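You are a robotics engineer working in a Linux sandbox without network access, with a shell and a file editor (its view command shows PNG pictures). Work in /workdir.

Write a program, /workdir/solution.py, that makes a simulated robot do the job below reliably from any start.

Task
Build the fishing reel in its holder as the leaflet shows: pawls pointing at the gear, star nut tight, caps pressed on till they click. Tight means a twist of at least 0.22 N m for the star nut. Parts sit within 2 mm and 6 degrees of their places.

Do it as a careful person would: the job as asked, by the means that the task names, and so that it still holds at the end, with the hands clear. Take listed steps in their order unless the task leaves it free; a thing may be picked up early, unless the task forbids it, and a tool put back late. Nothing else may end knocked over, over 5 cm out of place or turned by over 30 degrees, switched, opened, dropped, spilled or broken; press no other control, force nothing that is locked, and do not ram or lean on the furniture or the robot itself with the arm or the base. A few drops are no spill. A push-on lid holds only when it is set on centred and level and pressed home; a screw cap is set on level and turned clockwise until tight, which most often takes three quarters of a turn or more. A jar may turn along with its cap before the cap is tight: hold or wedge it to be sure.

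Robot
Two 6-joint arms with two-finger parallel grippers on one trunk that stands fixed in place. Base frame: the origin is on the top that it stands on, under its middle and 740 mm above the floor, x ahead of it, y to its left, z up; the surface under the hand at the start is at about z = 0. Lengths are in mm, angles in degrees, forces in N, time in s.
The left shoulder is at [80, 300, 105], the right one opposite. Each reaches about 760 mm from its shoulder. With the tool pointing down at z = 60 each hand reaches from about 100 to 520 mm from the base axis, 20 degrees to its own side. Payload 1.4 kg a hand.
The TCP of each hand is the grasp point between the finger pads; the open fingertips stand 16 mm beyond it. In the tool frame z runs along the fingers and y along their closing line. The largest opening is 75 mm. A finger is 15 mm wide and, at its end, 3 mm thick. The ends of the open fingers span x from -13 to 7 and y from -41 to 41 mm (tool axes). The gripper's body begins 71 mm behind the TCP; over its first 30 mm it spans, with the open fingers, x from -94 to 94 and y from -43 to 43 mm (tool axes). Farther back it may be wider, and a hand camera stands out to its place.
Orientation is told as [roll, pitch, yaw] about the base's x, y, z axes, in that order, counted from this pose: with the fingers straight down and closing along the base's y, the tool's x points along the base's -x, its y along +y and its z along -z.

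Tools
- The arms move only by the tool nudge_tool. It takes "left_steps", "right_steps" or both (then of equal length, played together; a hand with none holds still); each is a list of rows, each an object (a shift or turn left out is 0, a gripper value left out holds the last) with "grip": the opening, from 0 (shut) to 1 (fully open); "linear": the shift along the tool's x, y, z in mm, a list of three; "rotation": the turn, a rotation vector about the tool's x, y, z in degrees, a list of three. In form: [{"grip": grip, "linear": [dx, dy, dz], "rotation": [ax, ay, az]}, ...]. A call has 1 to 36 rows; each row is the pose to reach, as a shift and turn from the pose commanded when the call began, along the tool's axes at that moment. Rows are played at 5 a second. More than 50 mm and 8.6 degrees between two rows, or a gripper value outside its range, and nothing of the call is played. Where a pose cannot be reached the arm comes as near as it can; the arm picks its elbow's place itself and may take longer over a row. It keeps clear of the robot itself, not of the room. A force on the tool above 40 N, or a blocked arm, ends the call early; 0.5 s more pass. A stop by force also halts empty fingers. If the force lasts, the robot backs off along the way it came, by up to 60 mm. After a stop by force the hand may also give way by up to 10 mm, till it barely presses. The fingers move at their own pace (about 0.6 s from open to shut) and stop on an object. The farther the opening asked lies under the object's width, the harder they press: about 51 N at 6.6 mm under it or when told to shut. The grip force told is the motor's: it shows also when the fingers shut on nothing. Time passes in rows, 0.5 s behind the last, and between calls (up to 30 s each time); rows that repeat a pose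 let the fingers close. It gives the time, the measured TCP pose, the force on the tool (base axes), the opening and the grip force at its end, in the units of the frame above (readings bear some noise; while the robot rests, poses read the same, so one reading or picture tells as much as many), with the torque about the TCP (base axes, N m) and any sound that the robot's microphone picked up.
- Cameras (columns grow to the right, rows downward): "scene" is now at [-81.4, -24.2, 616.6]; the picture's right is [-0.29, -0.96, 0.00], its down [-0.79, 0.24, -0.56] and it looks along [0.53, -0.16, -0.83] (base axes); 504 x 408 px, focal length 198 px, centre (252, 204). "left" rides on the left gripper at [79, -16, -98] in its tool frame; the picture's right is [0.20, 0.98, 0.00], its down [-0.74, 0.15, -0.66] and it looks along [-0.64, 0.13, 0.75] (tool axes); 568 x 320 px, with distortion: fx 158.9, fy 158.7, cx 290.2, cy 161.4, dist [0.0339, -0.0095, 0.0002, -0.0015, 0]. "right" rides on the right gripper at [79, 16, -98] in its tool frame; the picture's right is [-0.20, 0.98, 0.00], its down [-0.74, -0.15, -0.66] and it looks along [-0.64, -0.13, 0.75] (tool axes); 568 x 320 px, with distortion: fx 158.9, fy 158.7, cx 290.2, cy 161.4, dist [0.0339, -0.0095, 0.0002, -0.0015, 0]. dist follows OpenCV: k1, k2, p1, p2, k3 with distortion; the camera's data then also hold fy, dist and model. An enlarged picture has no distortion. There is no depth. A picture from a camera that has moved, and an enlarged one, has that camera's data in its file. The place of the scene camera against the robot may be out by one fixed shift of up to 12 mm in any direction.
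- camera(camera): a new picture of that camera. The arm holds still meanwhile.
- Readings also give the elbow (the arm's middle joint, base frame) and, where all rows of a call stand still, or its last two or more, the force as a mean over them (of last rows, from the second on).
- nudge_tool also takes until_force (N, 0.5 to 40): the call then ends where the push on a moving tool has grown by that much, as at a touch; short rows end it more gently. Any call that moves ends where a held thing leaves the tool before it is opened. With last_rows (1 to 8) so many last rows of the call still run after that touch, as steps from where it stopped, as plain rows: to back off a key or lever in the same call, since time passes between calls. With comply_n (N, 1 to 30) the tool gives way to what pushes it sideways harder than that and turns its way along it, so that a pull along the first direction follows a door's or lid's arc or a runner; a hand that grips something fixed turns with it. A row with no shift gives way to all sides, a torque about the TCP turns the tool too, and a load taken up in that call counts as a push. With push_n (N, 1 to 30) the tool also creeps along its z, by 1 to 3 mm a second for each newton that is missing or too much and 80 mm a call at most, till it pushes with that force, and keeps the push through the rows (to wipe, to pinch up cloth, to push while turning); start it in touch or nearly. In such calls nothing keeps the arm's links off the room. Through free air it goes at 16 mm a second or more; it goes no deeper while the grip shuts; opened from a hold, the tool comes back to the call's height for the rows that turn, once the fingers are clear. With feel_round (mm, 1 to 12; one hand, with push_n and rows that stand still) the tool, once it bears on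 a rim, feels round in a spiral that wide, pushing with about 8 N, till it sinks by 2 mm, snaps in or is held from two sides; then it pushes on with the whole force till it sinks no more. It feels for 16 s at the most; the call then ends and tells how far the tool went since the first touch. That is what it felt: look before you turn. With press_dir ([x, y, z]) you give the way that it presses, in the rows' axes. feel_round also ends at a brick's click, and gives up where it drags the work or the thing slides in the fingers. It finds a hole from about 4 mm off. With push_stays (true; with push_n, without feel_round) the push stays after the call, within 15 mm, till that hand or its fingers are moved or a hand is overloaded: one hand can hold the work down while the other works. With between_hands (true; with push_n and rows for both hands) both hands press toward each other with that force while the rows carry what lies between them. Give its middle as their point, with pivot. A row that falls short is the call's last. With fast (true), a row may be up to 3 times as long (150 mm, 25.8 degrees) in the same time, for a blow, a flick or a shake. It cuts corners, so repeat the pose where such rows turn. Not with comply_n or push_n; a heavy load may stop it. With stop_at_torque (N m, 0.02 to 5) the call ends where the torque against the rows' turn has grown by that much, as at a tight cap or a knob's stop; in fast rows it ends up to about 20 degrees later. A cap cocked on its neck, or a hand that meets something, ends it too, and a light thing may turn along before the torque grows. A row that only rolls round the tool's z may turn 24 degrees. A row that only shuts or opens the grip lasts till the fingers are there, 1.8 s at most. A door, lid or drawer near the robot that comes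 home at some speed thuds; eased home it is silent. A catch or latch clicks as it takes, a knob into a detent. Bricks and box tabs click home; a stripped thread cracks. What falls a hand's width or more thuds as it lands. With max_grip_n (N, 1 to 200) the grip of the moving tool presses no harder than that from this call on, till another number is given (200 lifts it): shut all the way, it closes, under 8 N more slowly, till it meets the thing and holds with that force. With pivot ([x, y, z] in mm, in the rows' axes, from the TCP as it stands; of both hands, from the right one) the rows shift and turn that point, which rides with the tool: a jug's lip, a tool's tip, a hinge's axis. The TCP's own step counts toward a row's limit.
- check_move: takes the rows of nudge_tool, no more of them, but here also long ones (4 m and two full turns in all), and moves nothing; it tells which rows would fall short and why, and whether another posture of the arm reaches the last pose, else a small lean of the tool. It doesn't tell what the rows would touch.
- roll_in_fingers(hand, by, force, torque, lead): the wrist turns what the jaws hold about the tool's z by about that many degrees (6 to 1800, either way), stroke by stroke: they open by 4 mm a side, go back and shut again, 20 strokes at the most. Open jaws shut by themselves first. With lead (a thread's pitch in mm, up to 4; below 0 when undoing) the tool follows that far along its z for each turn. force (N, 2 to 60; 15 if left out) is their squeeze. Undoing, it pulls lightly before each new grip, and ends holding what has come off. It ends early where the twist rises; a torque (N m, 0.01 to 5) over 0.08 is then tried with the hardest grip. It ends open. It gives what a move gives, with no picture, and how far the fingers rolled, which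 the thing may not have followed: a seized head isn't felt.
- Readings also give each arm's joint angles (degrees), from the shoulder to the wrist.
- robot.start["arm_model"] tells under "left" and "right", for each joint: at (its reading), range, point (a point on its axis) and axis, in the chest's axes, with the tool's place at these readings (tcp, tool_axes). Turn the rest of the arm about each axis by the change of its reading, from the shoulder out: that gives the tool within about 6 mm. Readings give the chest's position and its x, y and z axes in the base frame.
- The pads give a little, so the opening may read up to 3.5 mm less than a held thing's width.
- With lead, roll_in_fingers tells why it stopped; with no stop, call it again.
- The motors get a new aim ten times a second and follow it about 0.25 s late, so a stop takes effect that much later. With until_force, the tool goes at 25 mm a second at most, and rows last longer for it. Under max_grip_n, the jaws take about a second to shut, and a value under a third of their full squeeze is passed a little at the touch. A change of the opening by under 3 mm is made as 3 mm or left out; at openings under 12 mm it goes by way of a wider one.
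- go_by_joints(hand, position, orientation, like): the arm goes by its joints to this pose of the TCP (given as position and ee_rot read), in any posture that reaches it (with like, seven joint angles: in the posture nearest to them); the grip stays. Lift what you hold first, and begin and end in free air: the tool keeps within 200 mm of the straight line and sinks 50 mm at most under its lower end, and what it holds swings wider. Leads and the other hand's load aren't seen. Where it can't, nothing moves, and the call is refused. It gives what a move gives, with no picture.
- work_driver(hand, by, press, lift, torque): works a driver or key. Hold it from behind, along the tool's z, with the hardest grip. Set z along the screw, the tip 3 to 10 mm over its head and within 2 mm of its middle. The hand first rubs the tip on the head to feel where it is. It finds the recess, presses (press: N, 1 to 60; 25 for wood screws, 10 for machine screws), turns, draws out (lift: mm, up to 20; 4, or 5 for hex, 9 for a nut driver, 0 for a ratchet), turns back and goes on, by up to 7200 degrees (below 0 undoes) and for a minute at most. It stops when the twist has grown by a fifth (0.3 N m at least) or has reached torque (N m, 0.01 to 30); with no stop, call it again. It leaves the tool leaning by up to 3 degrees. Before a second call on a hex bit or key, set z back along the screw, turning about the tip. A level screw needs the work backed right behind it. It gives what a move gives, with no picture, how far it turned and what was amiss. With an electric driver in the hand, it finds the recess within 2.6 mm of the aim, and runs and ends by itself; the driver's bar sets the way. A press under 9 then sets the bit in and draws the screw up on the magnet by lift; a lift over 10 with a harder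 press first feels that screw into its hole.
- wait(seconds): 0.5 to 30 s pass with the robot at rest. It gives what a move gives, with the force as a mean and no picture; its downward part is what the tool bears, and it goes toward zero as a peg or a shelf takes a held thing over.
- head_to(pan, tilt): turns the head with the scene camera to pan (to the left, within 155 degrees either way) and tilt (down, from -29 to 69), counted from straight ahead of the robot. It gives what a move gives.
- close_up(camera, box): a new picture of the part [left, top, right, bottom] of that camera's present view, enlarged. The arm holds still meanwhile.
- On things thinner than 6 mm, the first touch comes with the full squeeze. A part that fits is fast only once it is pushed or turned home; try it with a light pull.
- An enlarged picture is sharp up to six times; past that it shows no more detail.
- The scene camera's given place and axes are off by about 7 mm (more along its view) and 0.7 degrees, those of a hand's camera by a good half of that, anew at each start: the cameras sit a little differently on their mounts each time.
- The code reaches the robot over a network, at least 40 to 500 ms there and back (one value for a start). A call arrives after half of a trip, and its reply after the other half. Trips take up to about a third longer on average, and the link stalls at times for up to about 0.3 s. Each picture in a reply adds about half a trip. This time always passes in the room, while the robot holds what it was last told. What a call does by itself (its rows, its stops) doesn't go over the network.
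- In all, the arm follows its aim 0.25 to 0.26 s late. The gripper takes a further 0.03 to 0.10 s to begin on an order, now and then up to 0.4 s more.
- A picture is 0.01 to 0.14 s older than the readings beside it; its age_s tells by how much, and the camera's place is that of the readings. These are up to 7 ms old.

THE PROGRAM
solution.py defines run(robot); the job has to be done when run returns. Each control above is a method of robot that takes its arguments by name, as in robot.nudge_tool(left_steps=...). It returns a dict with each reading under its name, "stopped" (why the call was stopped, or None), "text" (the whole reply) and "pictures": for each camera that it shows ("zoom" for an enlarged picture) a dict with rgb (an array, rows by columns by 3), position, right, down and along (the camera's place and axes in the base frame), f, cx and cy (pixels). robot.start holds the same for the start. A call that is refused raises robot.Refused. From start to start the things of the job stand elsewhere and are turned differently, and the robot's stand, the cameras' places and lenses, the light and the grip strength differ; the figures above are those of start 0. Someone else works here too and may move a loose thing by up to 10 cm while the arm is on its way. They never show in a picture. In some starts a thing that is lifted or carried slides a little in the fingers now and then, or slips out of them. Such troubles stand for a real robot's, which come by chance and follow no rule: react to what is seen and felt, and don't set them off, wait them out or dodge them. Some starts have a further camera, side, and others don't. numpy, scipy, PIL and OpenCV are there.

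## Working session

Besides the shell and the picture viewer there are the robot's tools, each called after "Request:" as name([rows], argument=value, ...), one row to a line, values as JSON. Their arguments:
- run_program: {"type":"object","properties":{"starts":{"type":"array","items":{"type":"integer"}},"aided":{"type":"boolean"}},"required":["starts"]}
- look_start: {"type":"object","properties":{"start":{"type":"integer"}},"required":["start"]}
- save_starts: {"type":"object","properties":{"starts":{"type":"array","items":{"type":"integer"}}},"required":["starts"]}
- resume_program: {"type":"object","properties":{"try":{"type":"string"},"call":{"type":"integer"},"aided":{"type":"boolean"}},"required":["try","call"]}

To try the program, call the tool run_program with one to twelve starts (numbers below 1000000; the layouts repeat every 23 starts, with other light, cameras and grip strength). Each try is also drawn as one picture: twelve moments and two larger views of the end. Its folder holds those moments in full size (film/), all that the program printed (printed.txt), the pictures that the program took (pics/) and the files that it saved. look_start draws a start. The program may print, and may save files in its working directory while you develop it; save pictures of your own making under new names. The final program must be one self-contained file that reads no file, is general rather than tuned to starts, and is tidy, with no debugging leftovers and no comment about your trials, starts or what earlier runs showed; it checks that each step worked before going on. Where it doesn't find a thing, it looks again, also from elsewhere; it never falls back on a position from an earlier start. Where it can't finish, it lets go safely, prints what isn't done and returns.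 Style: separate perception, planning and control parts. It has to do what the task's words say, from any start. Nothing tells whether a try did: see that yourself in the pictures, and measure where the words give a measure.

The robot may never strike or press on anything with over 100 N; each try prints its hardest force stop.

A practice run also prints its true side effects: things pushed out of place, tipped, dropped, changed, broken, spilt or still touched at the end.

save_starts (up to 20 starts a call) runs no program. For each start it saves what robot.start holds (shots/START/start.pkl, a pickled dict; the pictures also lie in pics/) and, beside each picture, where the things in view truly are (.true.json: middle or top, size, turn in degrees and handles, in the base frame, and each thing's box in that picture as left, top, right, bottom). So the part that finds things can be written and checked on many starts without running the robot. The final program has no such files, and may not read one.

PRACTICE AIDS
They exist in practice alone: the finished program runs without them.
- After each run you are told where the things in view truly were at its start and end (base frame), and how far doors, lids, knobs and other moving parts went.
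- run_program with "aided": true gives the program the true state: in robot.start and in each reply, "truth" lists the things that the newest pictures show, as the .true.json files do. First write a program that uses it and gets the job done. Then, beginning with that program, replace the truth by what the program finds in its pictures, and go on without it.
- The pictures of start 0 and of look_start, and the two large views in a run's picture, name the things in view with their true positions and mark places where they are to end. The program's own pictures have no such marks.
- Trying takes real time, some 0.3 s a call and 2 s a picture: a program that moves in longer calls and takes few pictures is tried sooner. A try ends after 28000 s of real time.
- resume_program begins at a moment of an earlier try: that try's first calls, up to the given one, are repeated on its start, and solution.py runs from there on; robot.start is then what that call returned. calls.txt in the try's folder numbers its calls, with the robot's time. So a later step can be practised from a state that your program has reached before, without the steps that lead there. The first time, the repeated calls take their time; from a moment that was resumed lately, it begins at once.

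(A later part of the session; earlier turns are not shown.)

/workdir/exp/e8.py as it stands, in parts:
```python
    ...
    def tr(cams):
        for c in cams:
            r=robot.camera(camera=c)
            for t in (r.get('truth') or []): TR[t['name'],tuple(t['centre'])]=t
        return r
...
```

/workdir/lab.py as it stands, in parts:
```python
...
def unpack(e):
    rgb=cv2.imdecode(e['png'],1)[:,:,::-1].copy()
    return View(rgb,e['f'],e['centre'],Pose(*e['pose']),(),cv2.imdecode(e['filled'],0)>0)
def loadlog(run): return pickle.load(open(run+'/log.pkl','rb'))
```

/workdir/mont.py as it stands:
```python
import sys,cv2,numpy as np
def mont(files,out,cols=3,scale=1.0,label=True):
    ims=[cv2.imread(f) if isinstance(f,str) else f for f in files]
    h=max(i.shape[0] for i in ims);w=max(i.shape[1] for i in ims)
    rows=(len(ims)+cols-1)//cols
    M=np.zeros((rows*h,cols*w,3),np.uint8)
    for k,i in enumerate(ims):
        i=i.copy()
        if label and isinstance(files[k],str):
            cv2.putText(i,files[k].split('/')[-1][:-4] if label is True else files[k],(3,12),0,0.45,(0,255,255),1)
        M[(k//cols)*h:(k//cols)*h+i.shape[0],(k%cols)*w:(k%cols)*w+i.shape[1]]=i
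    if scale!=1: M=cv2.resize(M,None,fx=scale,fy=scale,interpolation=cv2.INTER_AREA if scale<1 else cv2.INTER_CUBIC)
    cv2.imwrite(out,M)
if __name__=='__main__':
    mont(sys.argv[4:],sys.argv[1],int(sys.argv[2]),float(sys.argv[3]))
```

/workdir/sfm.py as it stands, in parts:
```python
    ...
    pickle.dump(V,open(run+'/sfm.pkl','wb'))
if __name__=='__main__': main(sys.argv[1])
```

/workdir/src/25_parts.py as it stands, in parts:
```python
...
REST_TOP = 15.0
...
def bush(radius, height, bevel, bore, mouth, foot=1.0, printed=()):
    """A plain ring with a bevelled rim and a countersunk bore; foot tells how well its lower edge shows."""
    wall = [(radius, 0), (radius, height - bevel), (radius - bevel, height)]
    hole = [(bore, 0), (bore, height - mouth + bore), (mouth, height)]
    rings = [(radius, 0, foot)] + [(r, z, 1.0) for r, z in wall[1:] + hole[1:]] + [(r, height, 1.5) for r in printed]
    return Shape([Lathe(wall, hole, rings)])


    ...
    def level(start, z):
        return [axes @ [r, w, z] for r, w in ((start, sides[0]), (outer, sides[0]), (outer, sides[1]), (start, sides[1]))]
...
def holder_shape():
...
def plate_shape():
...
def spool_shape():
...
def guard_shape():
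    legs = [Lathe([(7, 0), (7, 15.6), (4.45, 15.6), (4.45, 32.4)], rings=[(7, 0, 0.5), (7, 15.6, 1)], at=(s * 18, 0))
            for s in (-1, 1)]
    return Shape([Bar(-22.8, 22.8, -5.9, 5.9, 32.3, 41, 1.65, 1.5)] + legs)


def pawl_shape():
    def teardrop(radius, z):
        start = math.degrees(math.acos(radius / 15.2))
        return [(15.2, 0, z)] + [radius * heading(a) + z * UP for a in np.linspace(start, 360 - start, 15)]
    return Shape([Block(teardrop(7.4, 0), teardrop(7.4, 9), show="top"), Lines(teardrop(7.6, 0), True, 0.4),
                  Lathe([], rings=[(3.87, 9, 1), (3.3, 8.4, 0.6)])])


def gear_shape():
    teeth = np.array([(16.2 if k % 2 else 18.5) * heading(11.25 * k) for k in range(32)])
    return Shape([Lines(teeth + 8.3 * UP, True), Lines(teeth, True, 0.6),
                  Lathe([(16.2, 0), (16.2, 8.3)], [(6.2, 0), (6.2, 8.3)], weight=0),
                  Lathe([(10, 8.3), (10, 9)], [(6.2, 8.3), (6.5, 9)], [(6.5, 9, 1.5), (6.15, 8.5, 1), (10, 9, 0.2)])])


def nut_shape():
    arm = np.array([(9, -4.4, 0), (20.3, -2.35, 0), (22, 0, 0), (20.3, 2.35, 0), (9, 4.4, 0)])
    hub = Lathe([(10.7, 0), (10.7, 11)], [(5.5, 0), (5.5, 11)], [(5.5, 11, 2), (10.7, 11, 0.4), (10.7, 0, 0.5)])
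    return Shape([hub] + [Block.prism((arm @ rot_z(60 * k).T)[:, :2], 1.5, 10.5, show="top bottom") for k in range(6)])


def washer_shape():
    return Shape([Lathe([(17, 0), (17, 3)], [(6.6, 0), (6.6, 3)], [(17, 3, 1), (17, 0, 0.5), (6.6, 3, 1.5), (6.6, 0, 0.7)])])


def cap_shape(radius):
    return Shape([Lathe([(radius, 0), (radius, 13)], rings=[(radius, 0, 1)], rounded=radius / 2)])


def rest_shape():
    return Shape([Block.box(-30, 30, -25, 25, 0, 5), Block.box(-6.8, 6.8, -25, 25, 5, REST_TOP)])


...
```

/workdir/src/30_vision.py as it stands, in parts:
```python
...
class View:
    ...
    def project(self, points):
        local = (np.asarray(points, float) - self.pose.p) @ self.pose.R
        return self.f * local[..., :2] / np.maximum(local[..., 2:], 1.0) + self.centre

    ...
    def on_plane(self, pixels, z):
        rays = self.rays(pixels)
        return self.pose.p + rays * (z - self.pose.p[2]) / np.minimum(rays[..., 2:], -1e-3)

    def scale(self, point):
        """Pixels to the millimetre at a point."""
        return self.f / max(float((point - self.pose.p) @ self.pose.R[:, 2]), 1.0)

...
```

View /workdir/v/a.png

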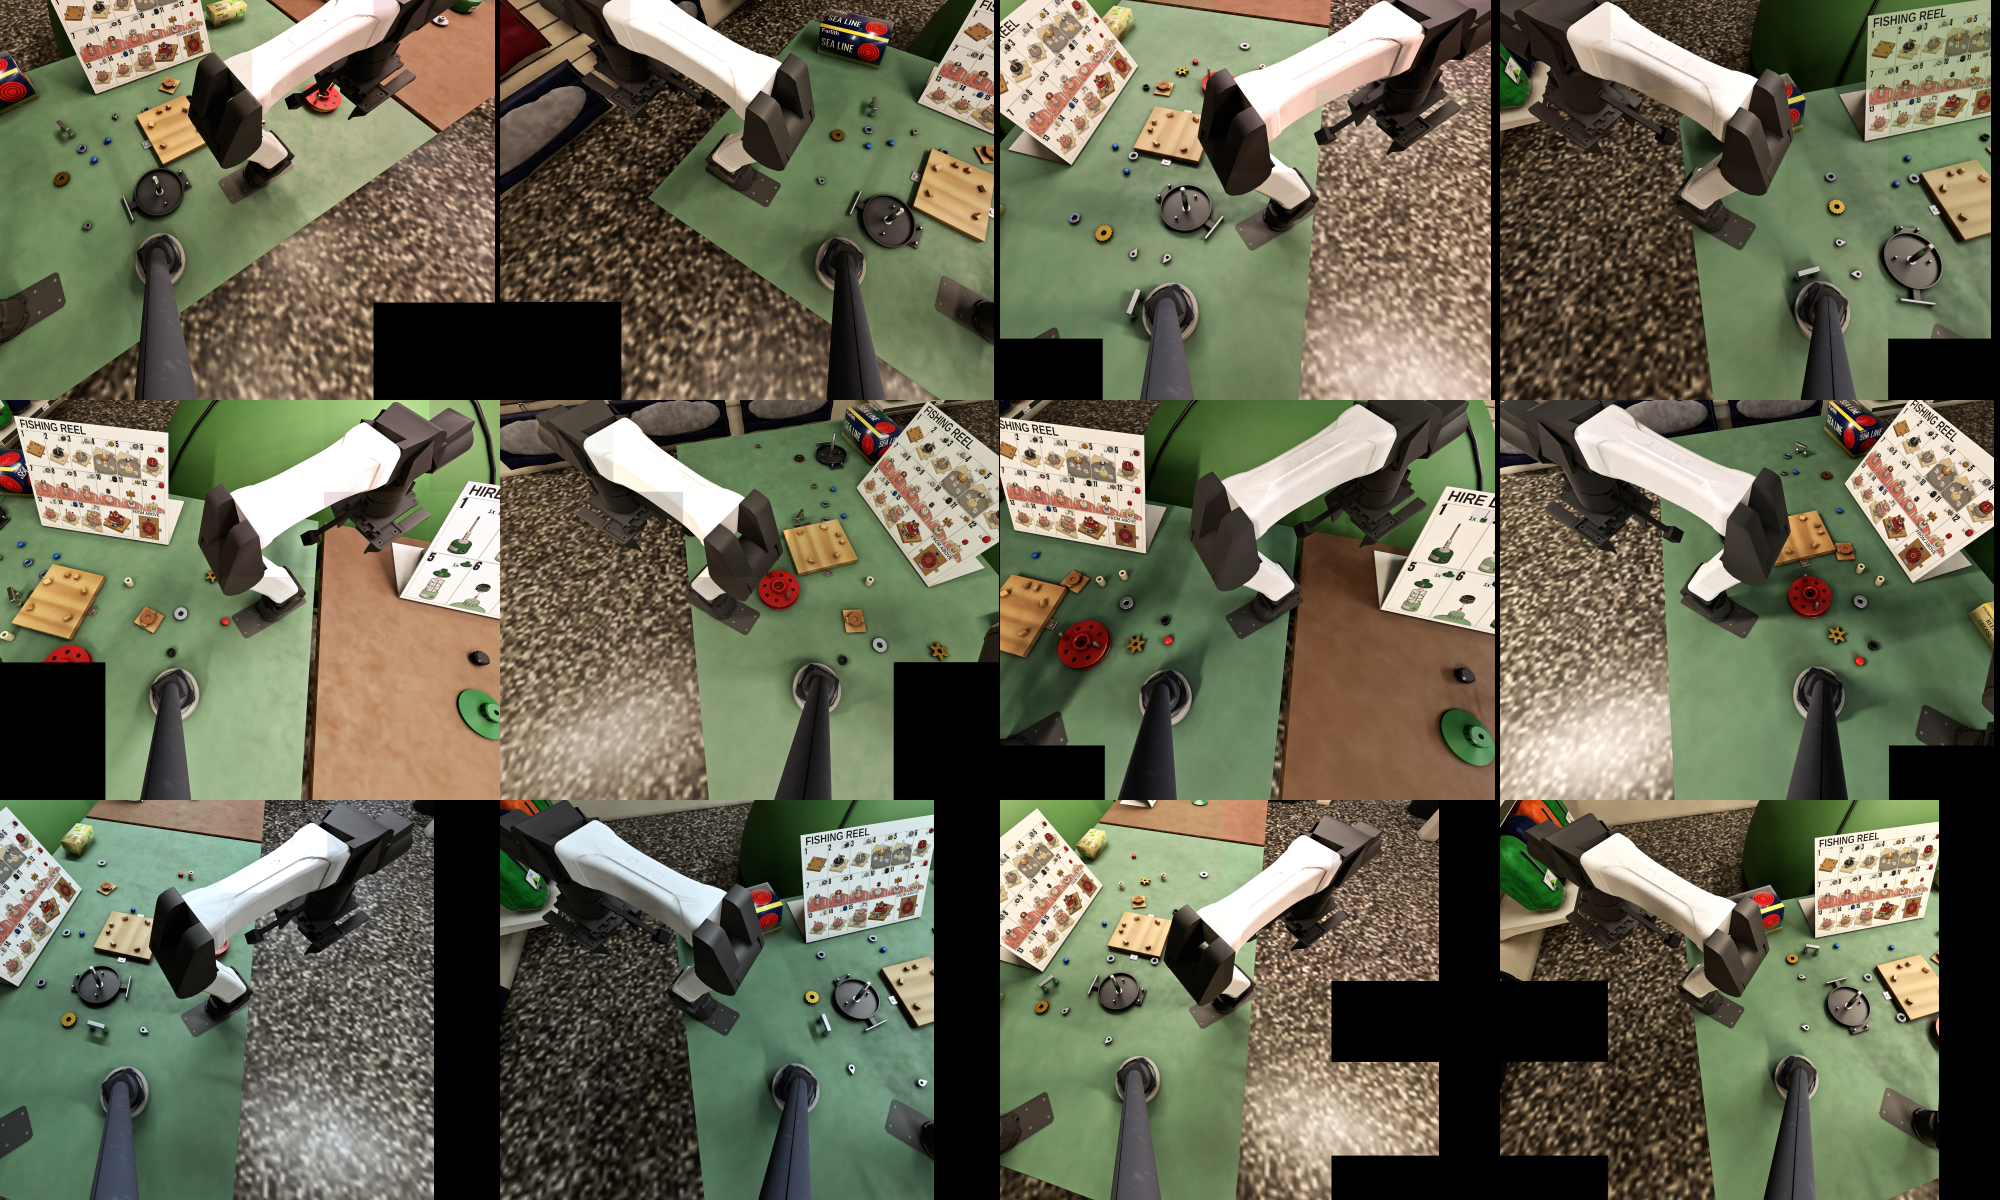

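```bash
cd /workdir; cat > t22.py <<'EOF'
from lab import *
def seg(v):
    sm=cv2.GaussianBlur(v.rgb.astype('f4'),(0,0),1.0)+6
    g=sm[::4,::4][v.filled[::4,::4]]
    uv=np.stack(np.meshgrid(np.arange(0,v.size[0],4),np.arange(0,v.size[1],4)),-1)[v.filled[::4,::4]]
    P=v.on_plane(uv,0)
    ok=(g[:,1]>1.08*g[:,0])&(g[:,1]>1.03*g[:,2])&(g[:,1]>35)&(np.hypot(P[:,0]-v.pose.p[0]*0-250,P[:,1])<600)
    ref=np.median(g[ok],0)
    c=np.log(sm[...,[0,2]]/sm[...,1:2]);c0=np.log(ref[[0,2]]/ref[1])
    t=c@c0/(c0@c0);s=c@(c0[::-1]*[1,-1])/(c0@c0)
    return ref,t,s,sm
ims=[]
for s,tag,k in ((24,'head',1),(10,'head',1),(14,'head',0),(15,'fixed',0),(34,'fixed',0),(10,'station',1),(28,'station',3),(4,'station',0)):
    e=[e for e in loadlog(f'runs/013_start{s}') if e['tag']==tag][k];v=unpack(e)
    ref,t,q,sm=seg(v);print(s,tag,v.size,ref,ref/ref[1])
    tab=(t>0.5)&(t<2.5)&(abs(q)<0.3+0.15*t)
    im=v.rgb[:,:,::-1].copy();im[tab]=(0.3*im[tab]+[150,0,150]).astype('u1')
    k=min(660/v.size[0],520/v.size[1]);ims.append(cv2.resize(im,None,fx=k,fy=k,interpolation=cv2.INTER_AREA))
mont(ims,'v/a.png',3)
EOF
python3 t22.py
```

```text
24 head [1910 1546] [107.87 126.29  89.04] [0.85 1.   0.71]
10 head [2210 1790] [ 99.72 124.7   89.26] [0.8  1.   0.72]
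14 head [1910 1762] [ 92.36 126.72 102.02] [0.73 1.   0.81]
15 fixed [2320 1155] [ 95.57 111.25  83.41] [0.86 1.   0.75]
34 fixed [1910 1388] [108.49 137.05 106.41] [0.79 1.   0.78]
10 station [1671  596] [ 88.15 110.41  77.91] [0.8  1.   0.71]
28 station [1677  596] [115.65 139.75 101.3 ] [0.83 1.   0.72]
4 station [1660  594] [123.85 152.01 115.49] [0.81 1.   0.76]
```

View /workdir/v/a.png

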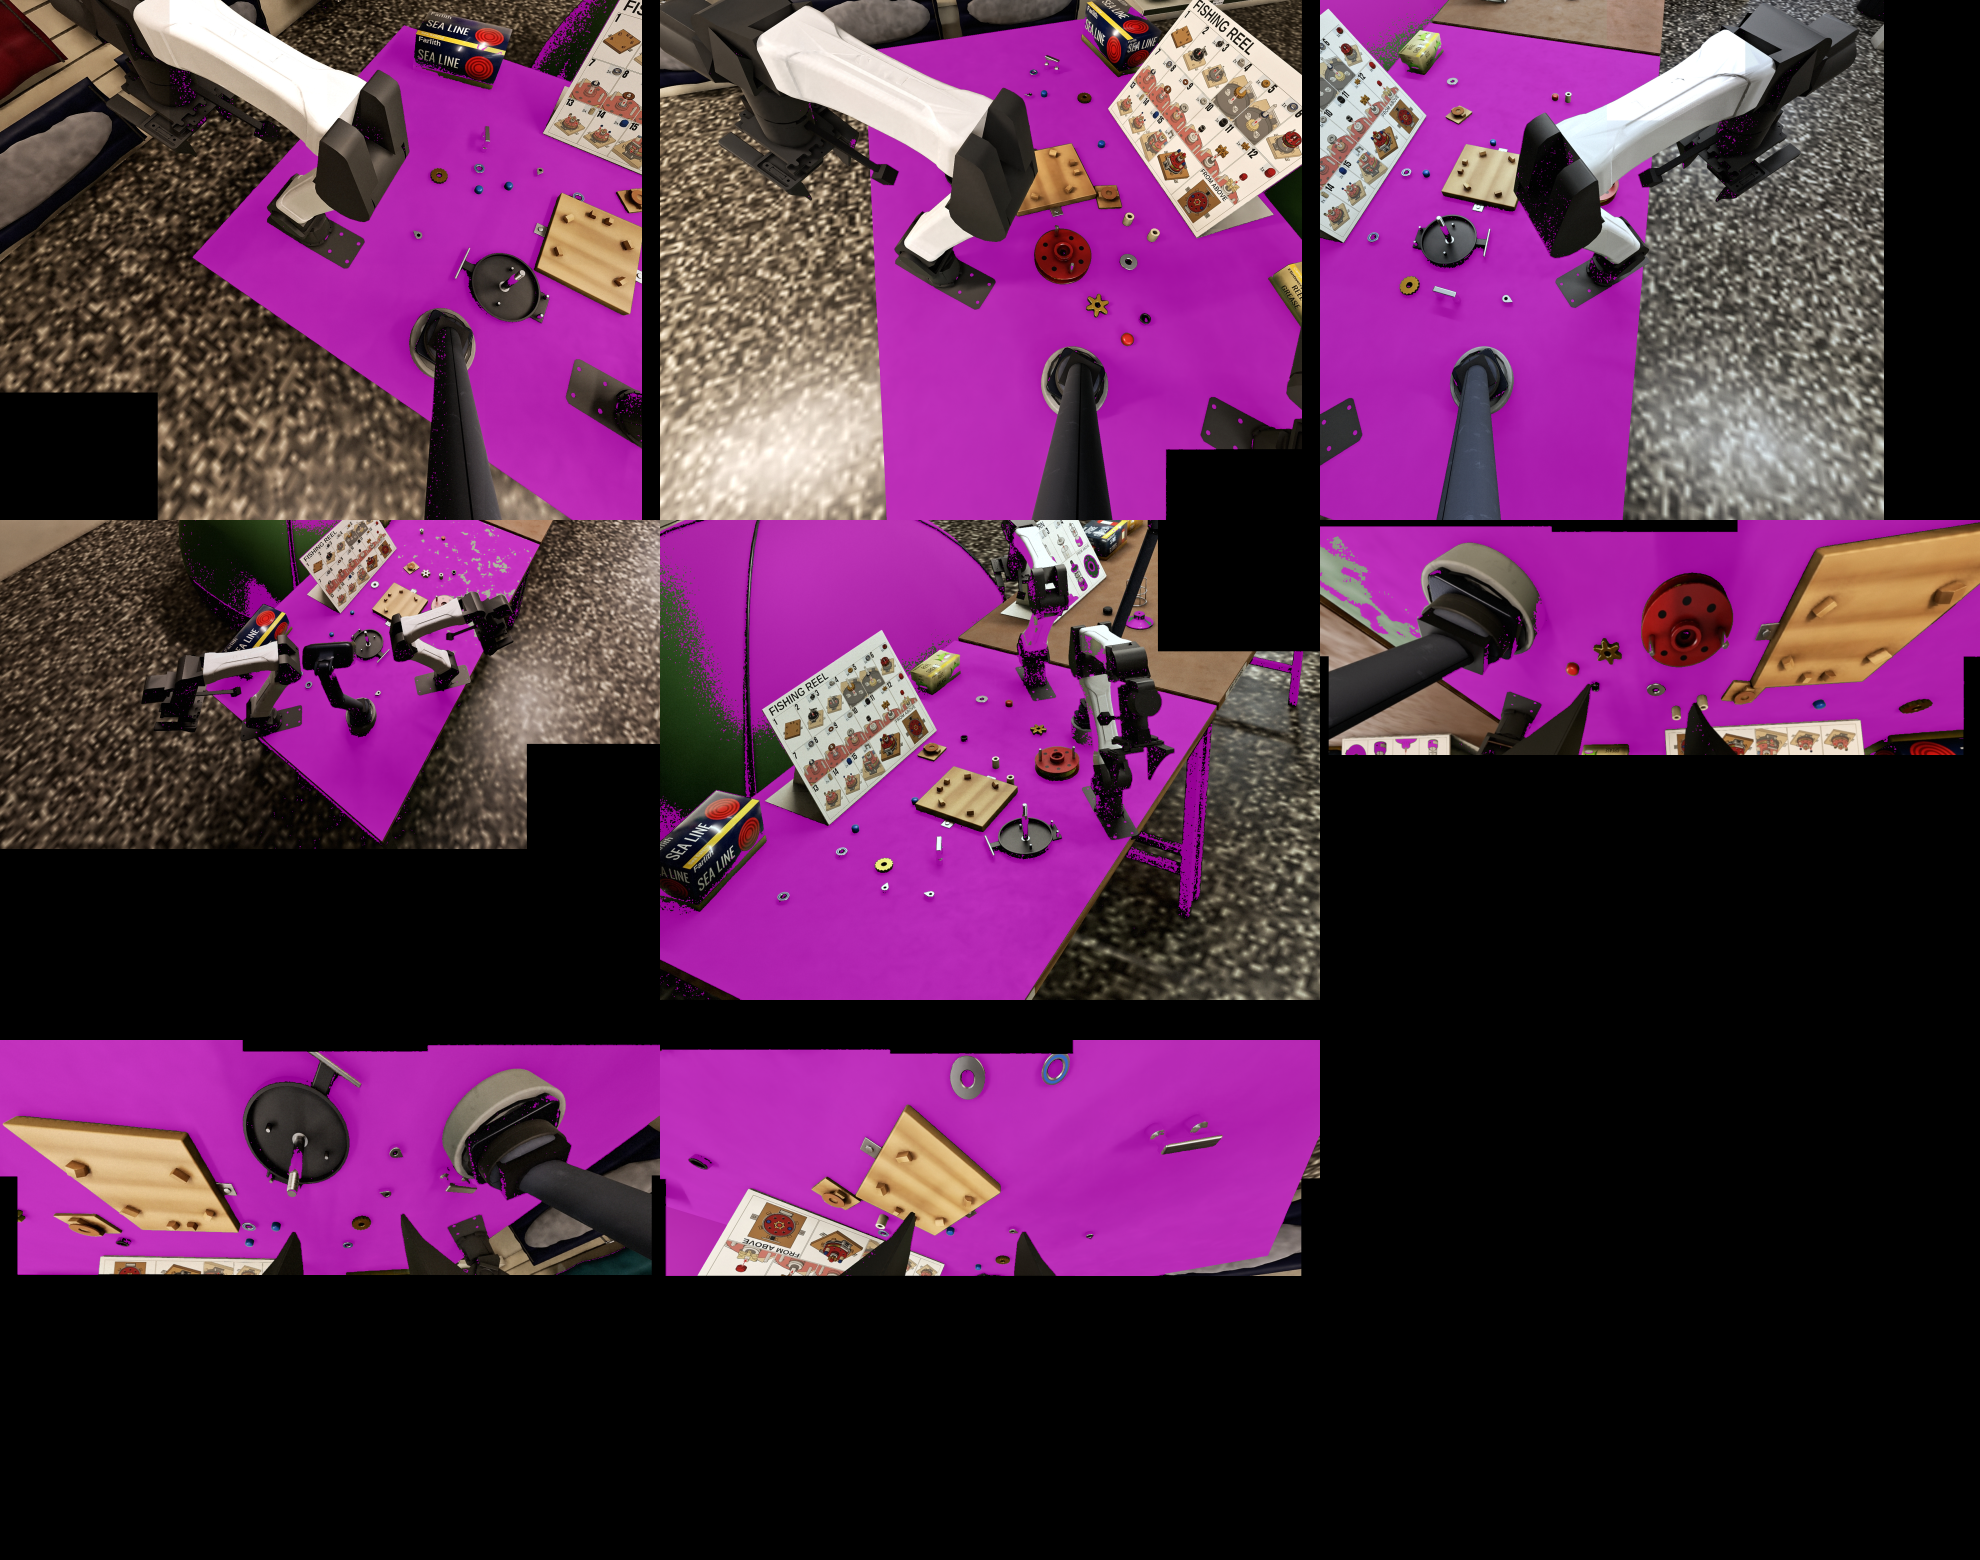

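```bash
cd /workdir; cat >> src/25_parts.py <<'EOF'


class Kind:
    """A kind of thing. It looks the same after a turn by its period (0: it is round), and lies at its level."""

    def __init__(self, name, shape, paint, period=0.0, count=1, level=0.0):
        self.name, self.shape, self.paint, self.period, self.count, self.level = name, shape, paint, period, count, level

    def yaws(self, step):
        return np.arange(0, self.period, self.period / math.ceil(self.period / step)) if self.period else [0.0]


HOLDER = Kind("holder", holder_shape(), "wood", 360)
PLATE = Kind("back plate", plate_shape(), "black", 360)
PAWL = Kind("pawl", pawl_shape(), "steel", 360, 2)
GEAR = Kind("gear", gear_shape(), "brass", 22.5)
BEARING = Kind("bearing", bush(12, 8, 0.6, 6.5, 7.5, 0.4, (8.1, 10.33)), "sealed", count=2)
SPOOL = Kind("spool", spool_shape(), "red", 180)
REST = Kind("washer rest", rest_shape(), "wood", 180)
WASHER = Kind("cork washer", washer_shape(), "wood", level=REST_TOP)
PRESSURE_PLATE = Kind("pressure plate", bush(17, 8, 0.5, 6.35, 7.35, 0.4), "steel")
SLEEVE = Kind("sleeve", bush(10, 12, 0.45, 6.4, 7.4), "black")
NUT = Kind("star nut", nut_shape(), "brass", 60)
SPINDLE_CAP = Kind("spindle cap", cap_shape(9.5), "red")
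HANDLE = Kind("handle", bush(9, 25, 0.4, 4.35, 5.65), "ivory", count=2)
HANDLE_CAP = Kind("handle cap", cap_shape(8), "blue", count=2)
GUARD = Kind("line guard", guard_shape(), "steel", 180)
SMALL_KINDS = (PAWL, GEAR, BEARING, PRESSURE_PLATE, SLEEVE, NUT, SPINDLE_CAP, HANDLE, HANDLE_CAP, GUARD)
EOF
cat >> lab.py <<'EOF'
try: KINDS={'reel back plate':PLATE,'check pawl':PAWL,'ratchet gear':GEAR,'ball bearing':BEARING,'line spool':SPOOL,'cork washer':WASHER,'pressure plate':PRESSURE_PLATE,'spacer sleeve':SLEEVE,'reel handle':HANDLE,'line guard':GUARD,'star nut':NUT,'spindle cap':SPINDLE_CAP,'handle cap':HANDLE_CAP,'washer rest':REST}
except NameError: pass
EOF
cat > t23.py <<'EOF'
from lab import *
from scipy.spatial import cKDTree
from t22 import seg
rows={}
for s in (24,3,4,28,7,10,34,14,15,18):
  L=loadlog(f'runs/013_start{s}');T=[t for t in L[-1]['things'] if t['name'] in KINDS]
  es=[e for e in L if e['tag'] in('head','fixed')];e=es[0 if s in(3,4,34,15,7,10) else -2]
  for e in es[:2] if e['tag']=='head' else es[:1]:
    v=unpack(e);ref,t,q,sm=seg(v);fg=~((t>0.4)&(t<2.5)&(abs(q)<0.3+0.15*t))
    n,lab,st,ce=cv2.connectedComponentsWithStats(fg.astype('u1'));ce=ce[(st[:,4]>40)&(st[:,4]<6000)]
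    px=v.project(np.array([t['centre'] for t in T])+[0,0,3]);tr=cKDTree(ce)
    best=min(((np.minimum(tr.query(px+[a,b])[0],10).sum(),a,b) for a in range(-45,46,3) for b in range(-45,46,3)))
    for t,p in zip(T,px+best[1:]):
        d,i=tr.query(p);k=KINDS[t['name']]
        if d<13 and k in SMALL_KINDS:
            c=ce[i];r=24*v.scale(np.array(t['centre'])); im=cv2.getRectSubPix(v.rgb,(int(2*r),int(2*r)),tuple(map(float,c)))
            im=np.clip((im+6.)/ref*[102,128,96],0,255).astype('u1')
            rows.setdefault(k.name,[]).append(cv2.resize(im[:,:,::-1],(80,80),interpolation=cv2.INTER_CUBIC))
ims=[]
for k,l in rows.items():
    l=l[::max(1,len(l)//20)][:22];ims+=l+[l[0]*0]*(22-len(l))
mont(ims,'v/a.png',22)
EOF
sed -i 's/^ims=\[\]$/if __name__!="__main__": raise SystemExit\nims=[]/' t22.py; python3 - <<'EOF'
s=open('/workdir/t22.py').read();s=s[:s.index('if __name__')];open('/workdir/t22.py','w').write(s)
EOF
python3 t23.py
```

```text
(no output)
```

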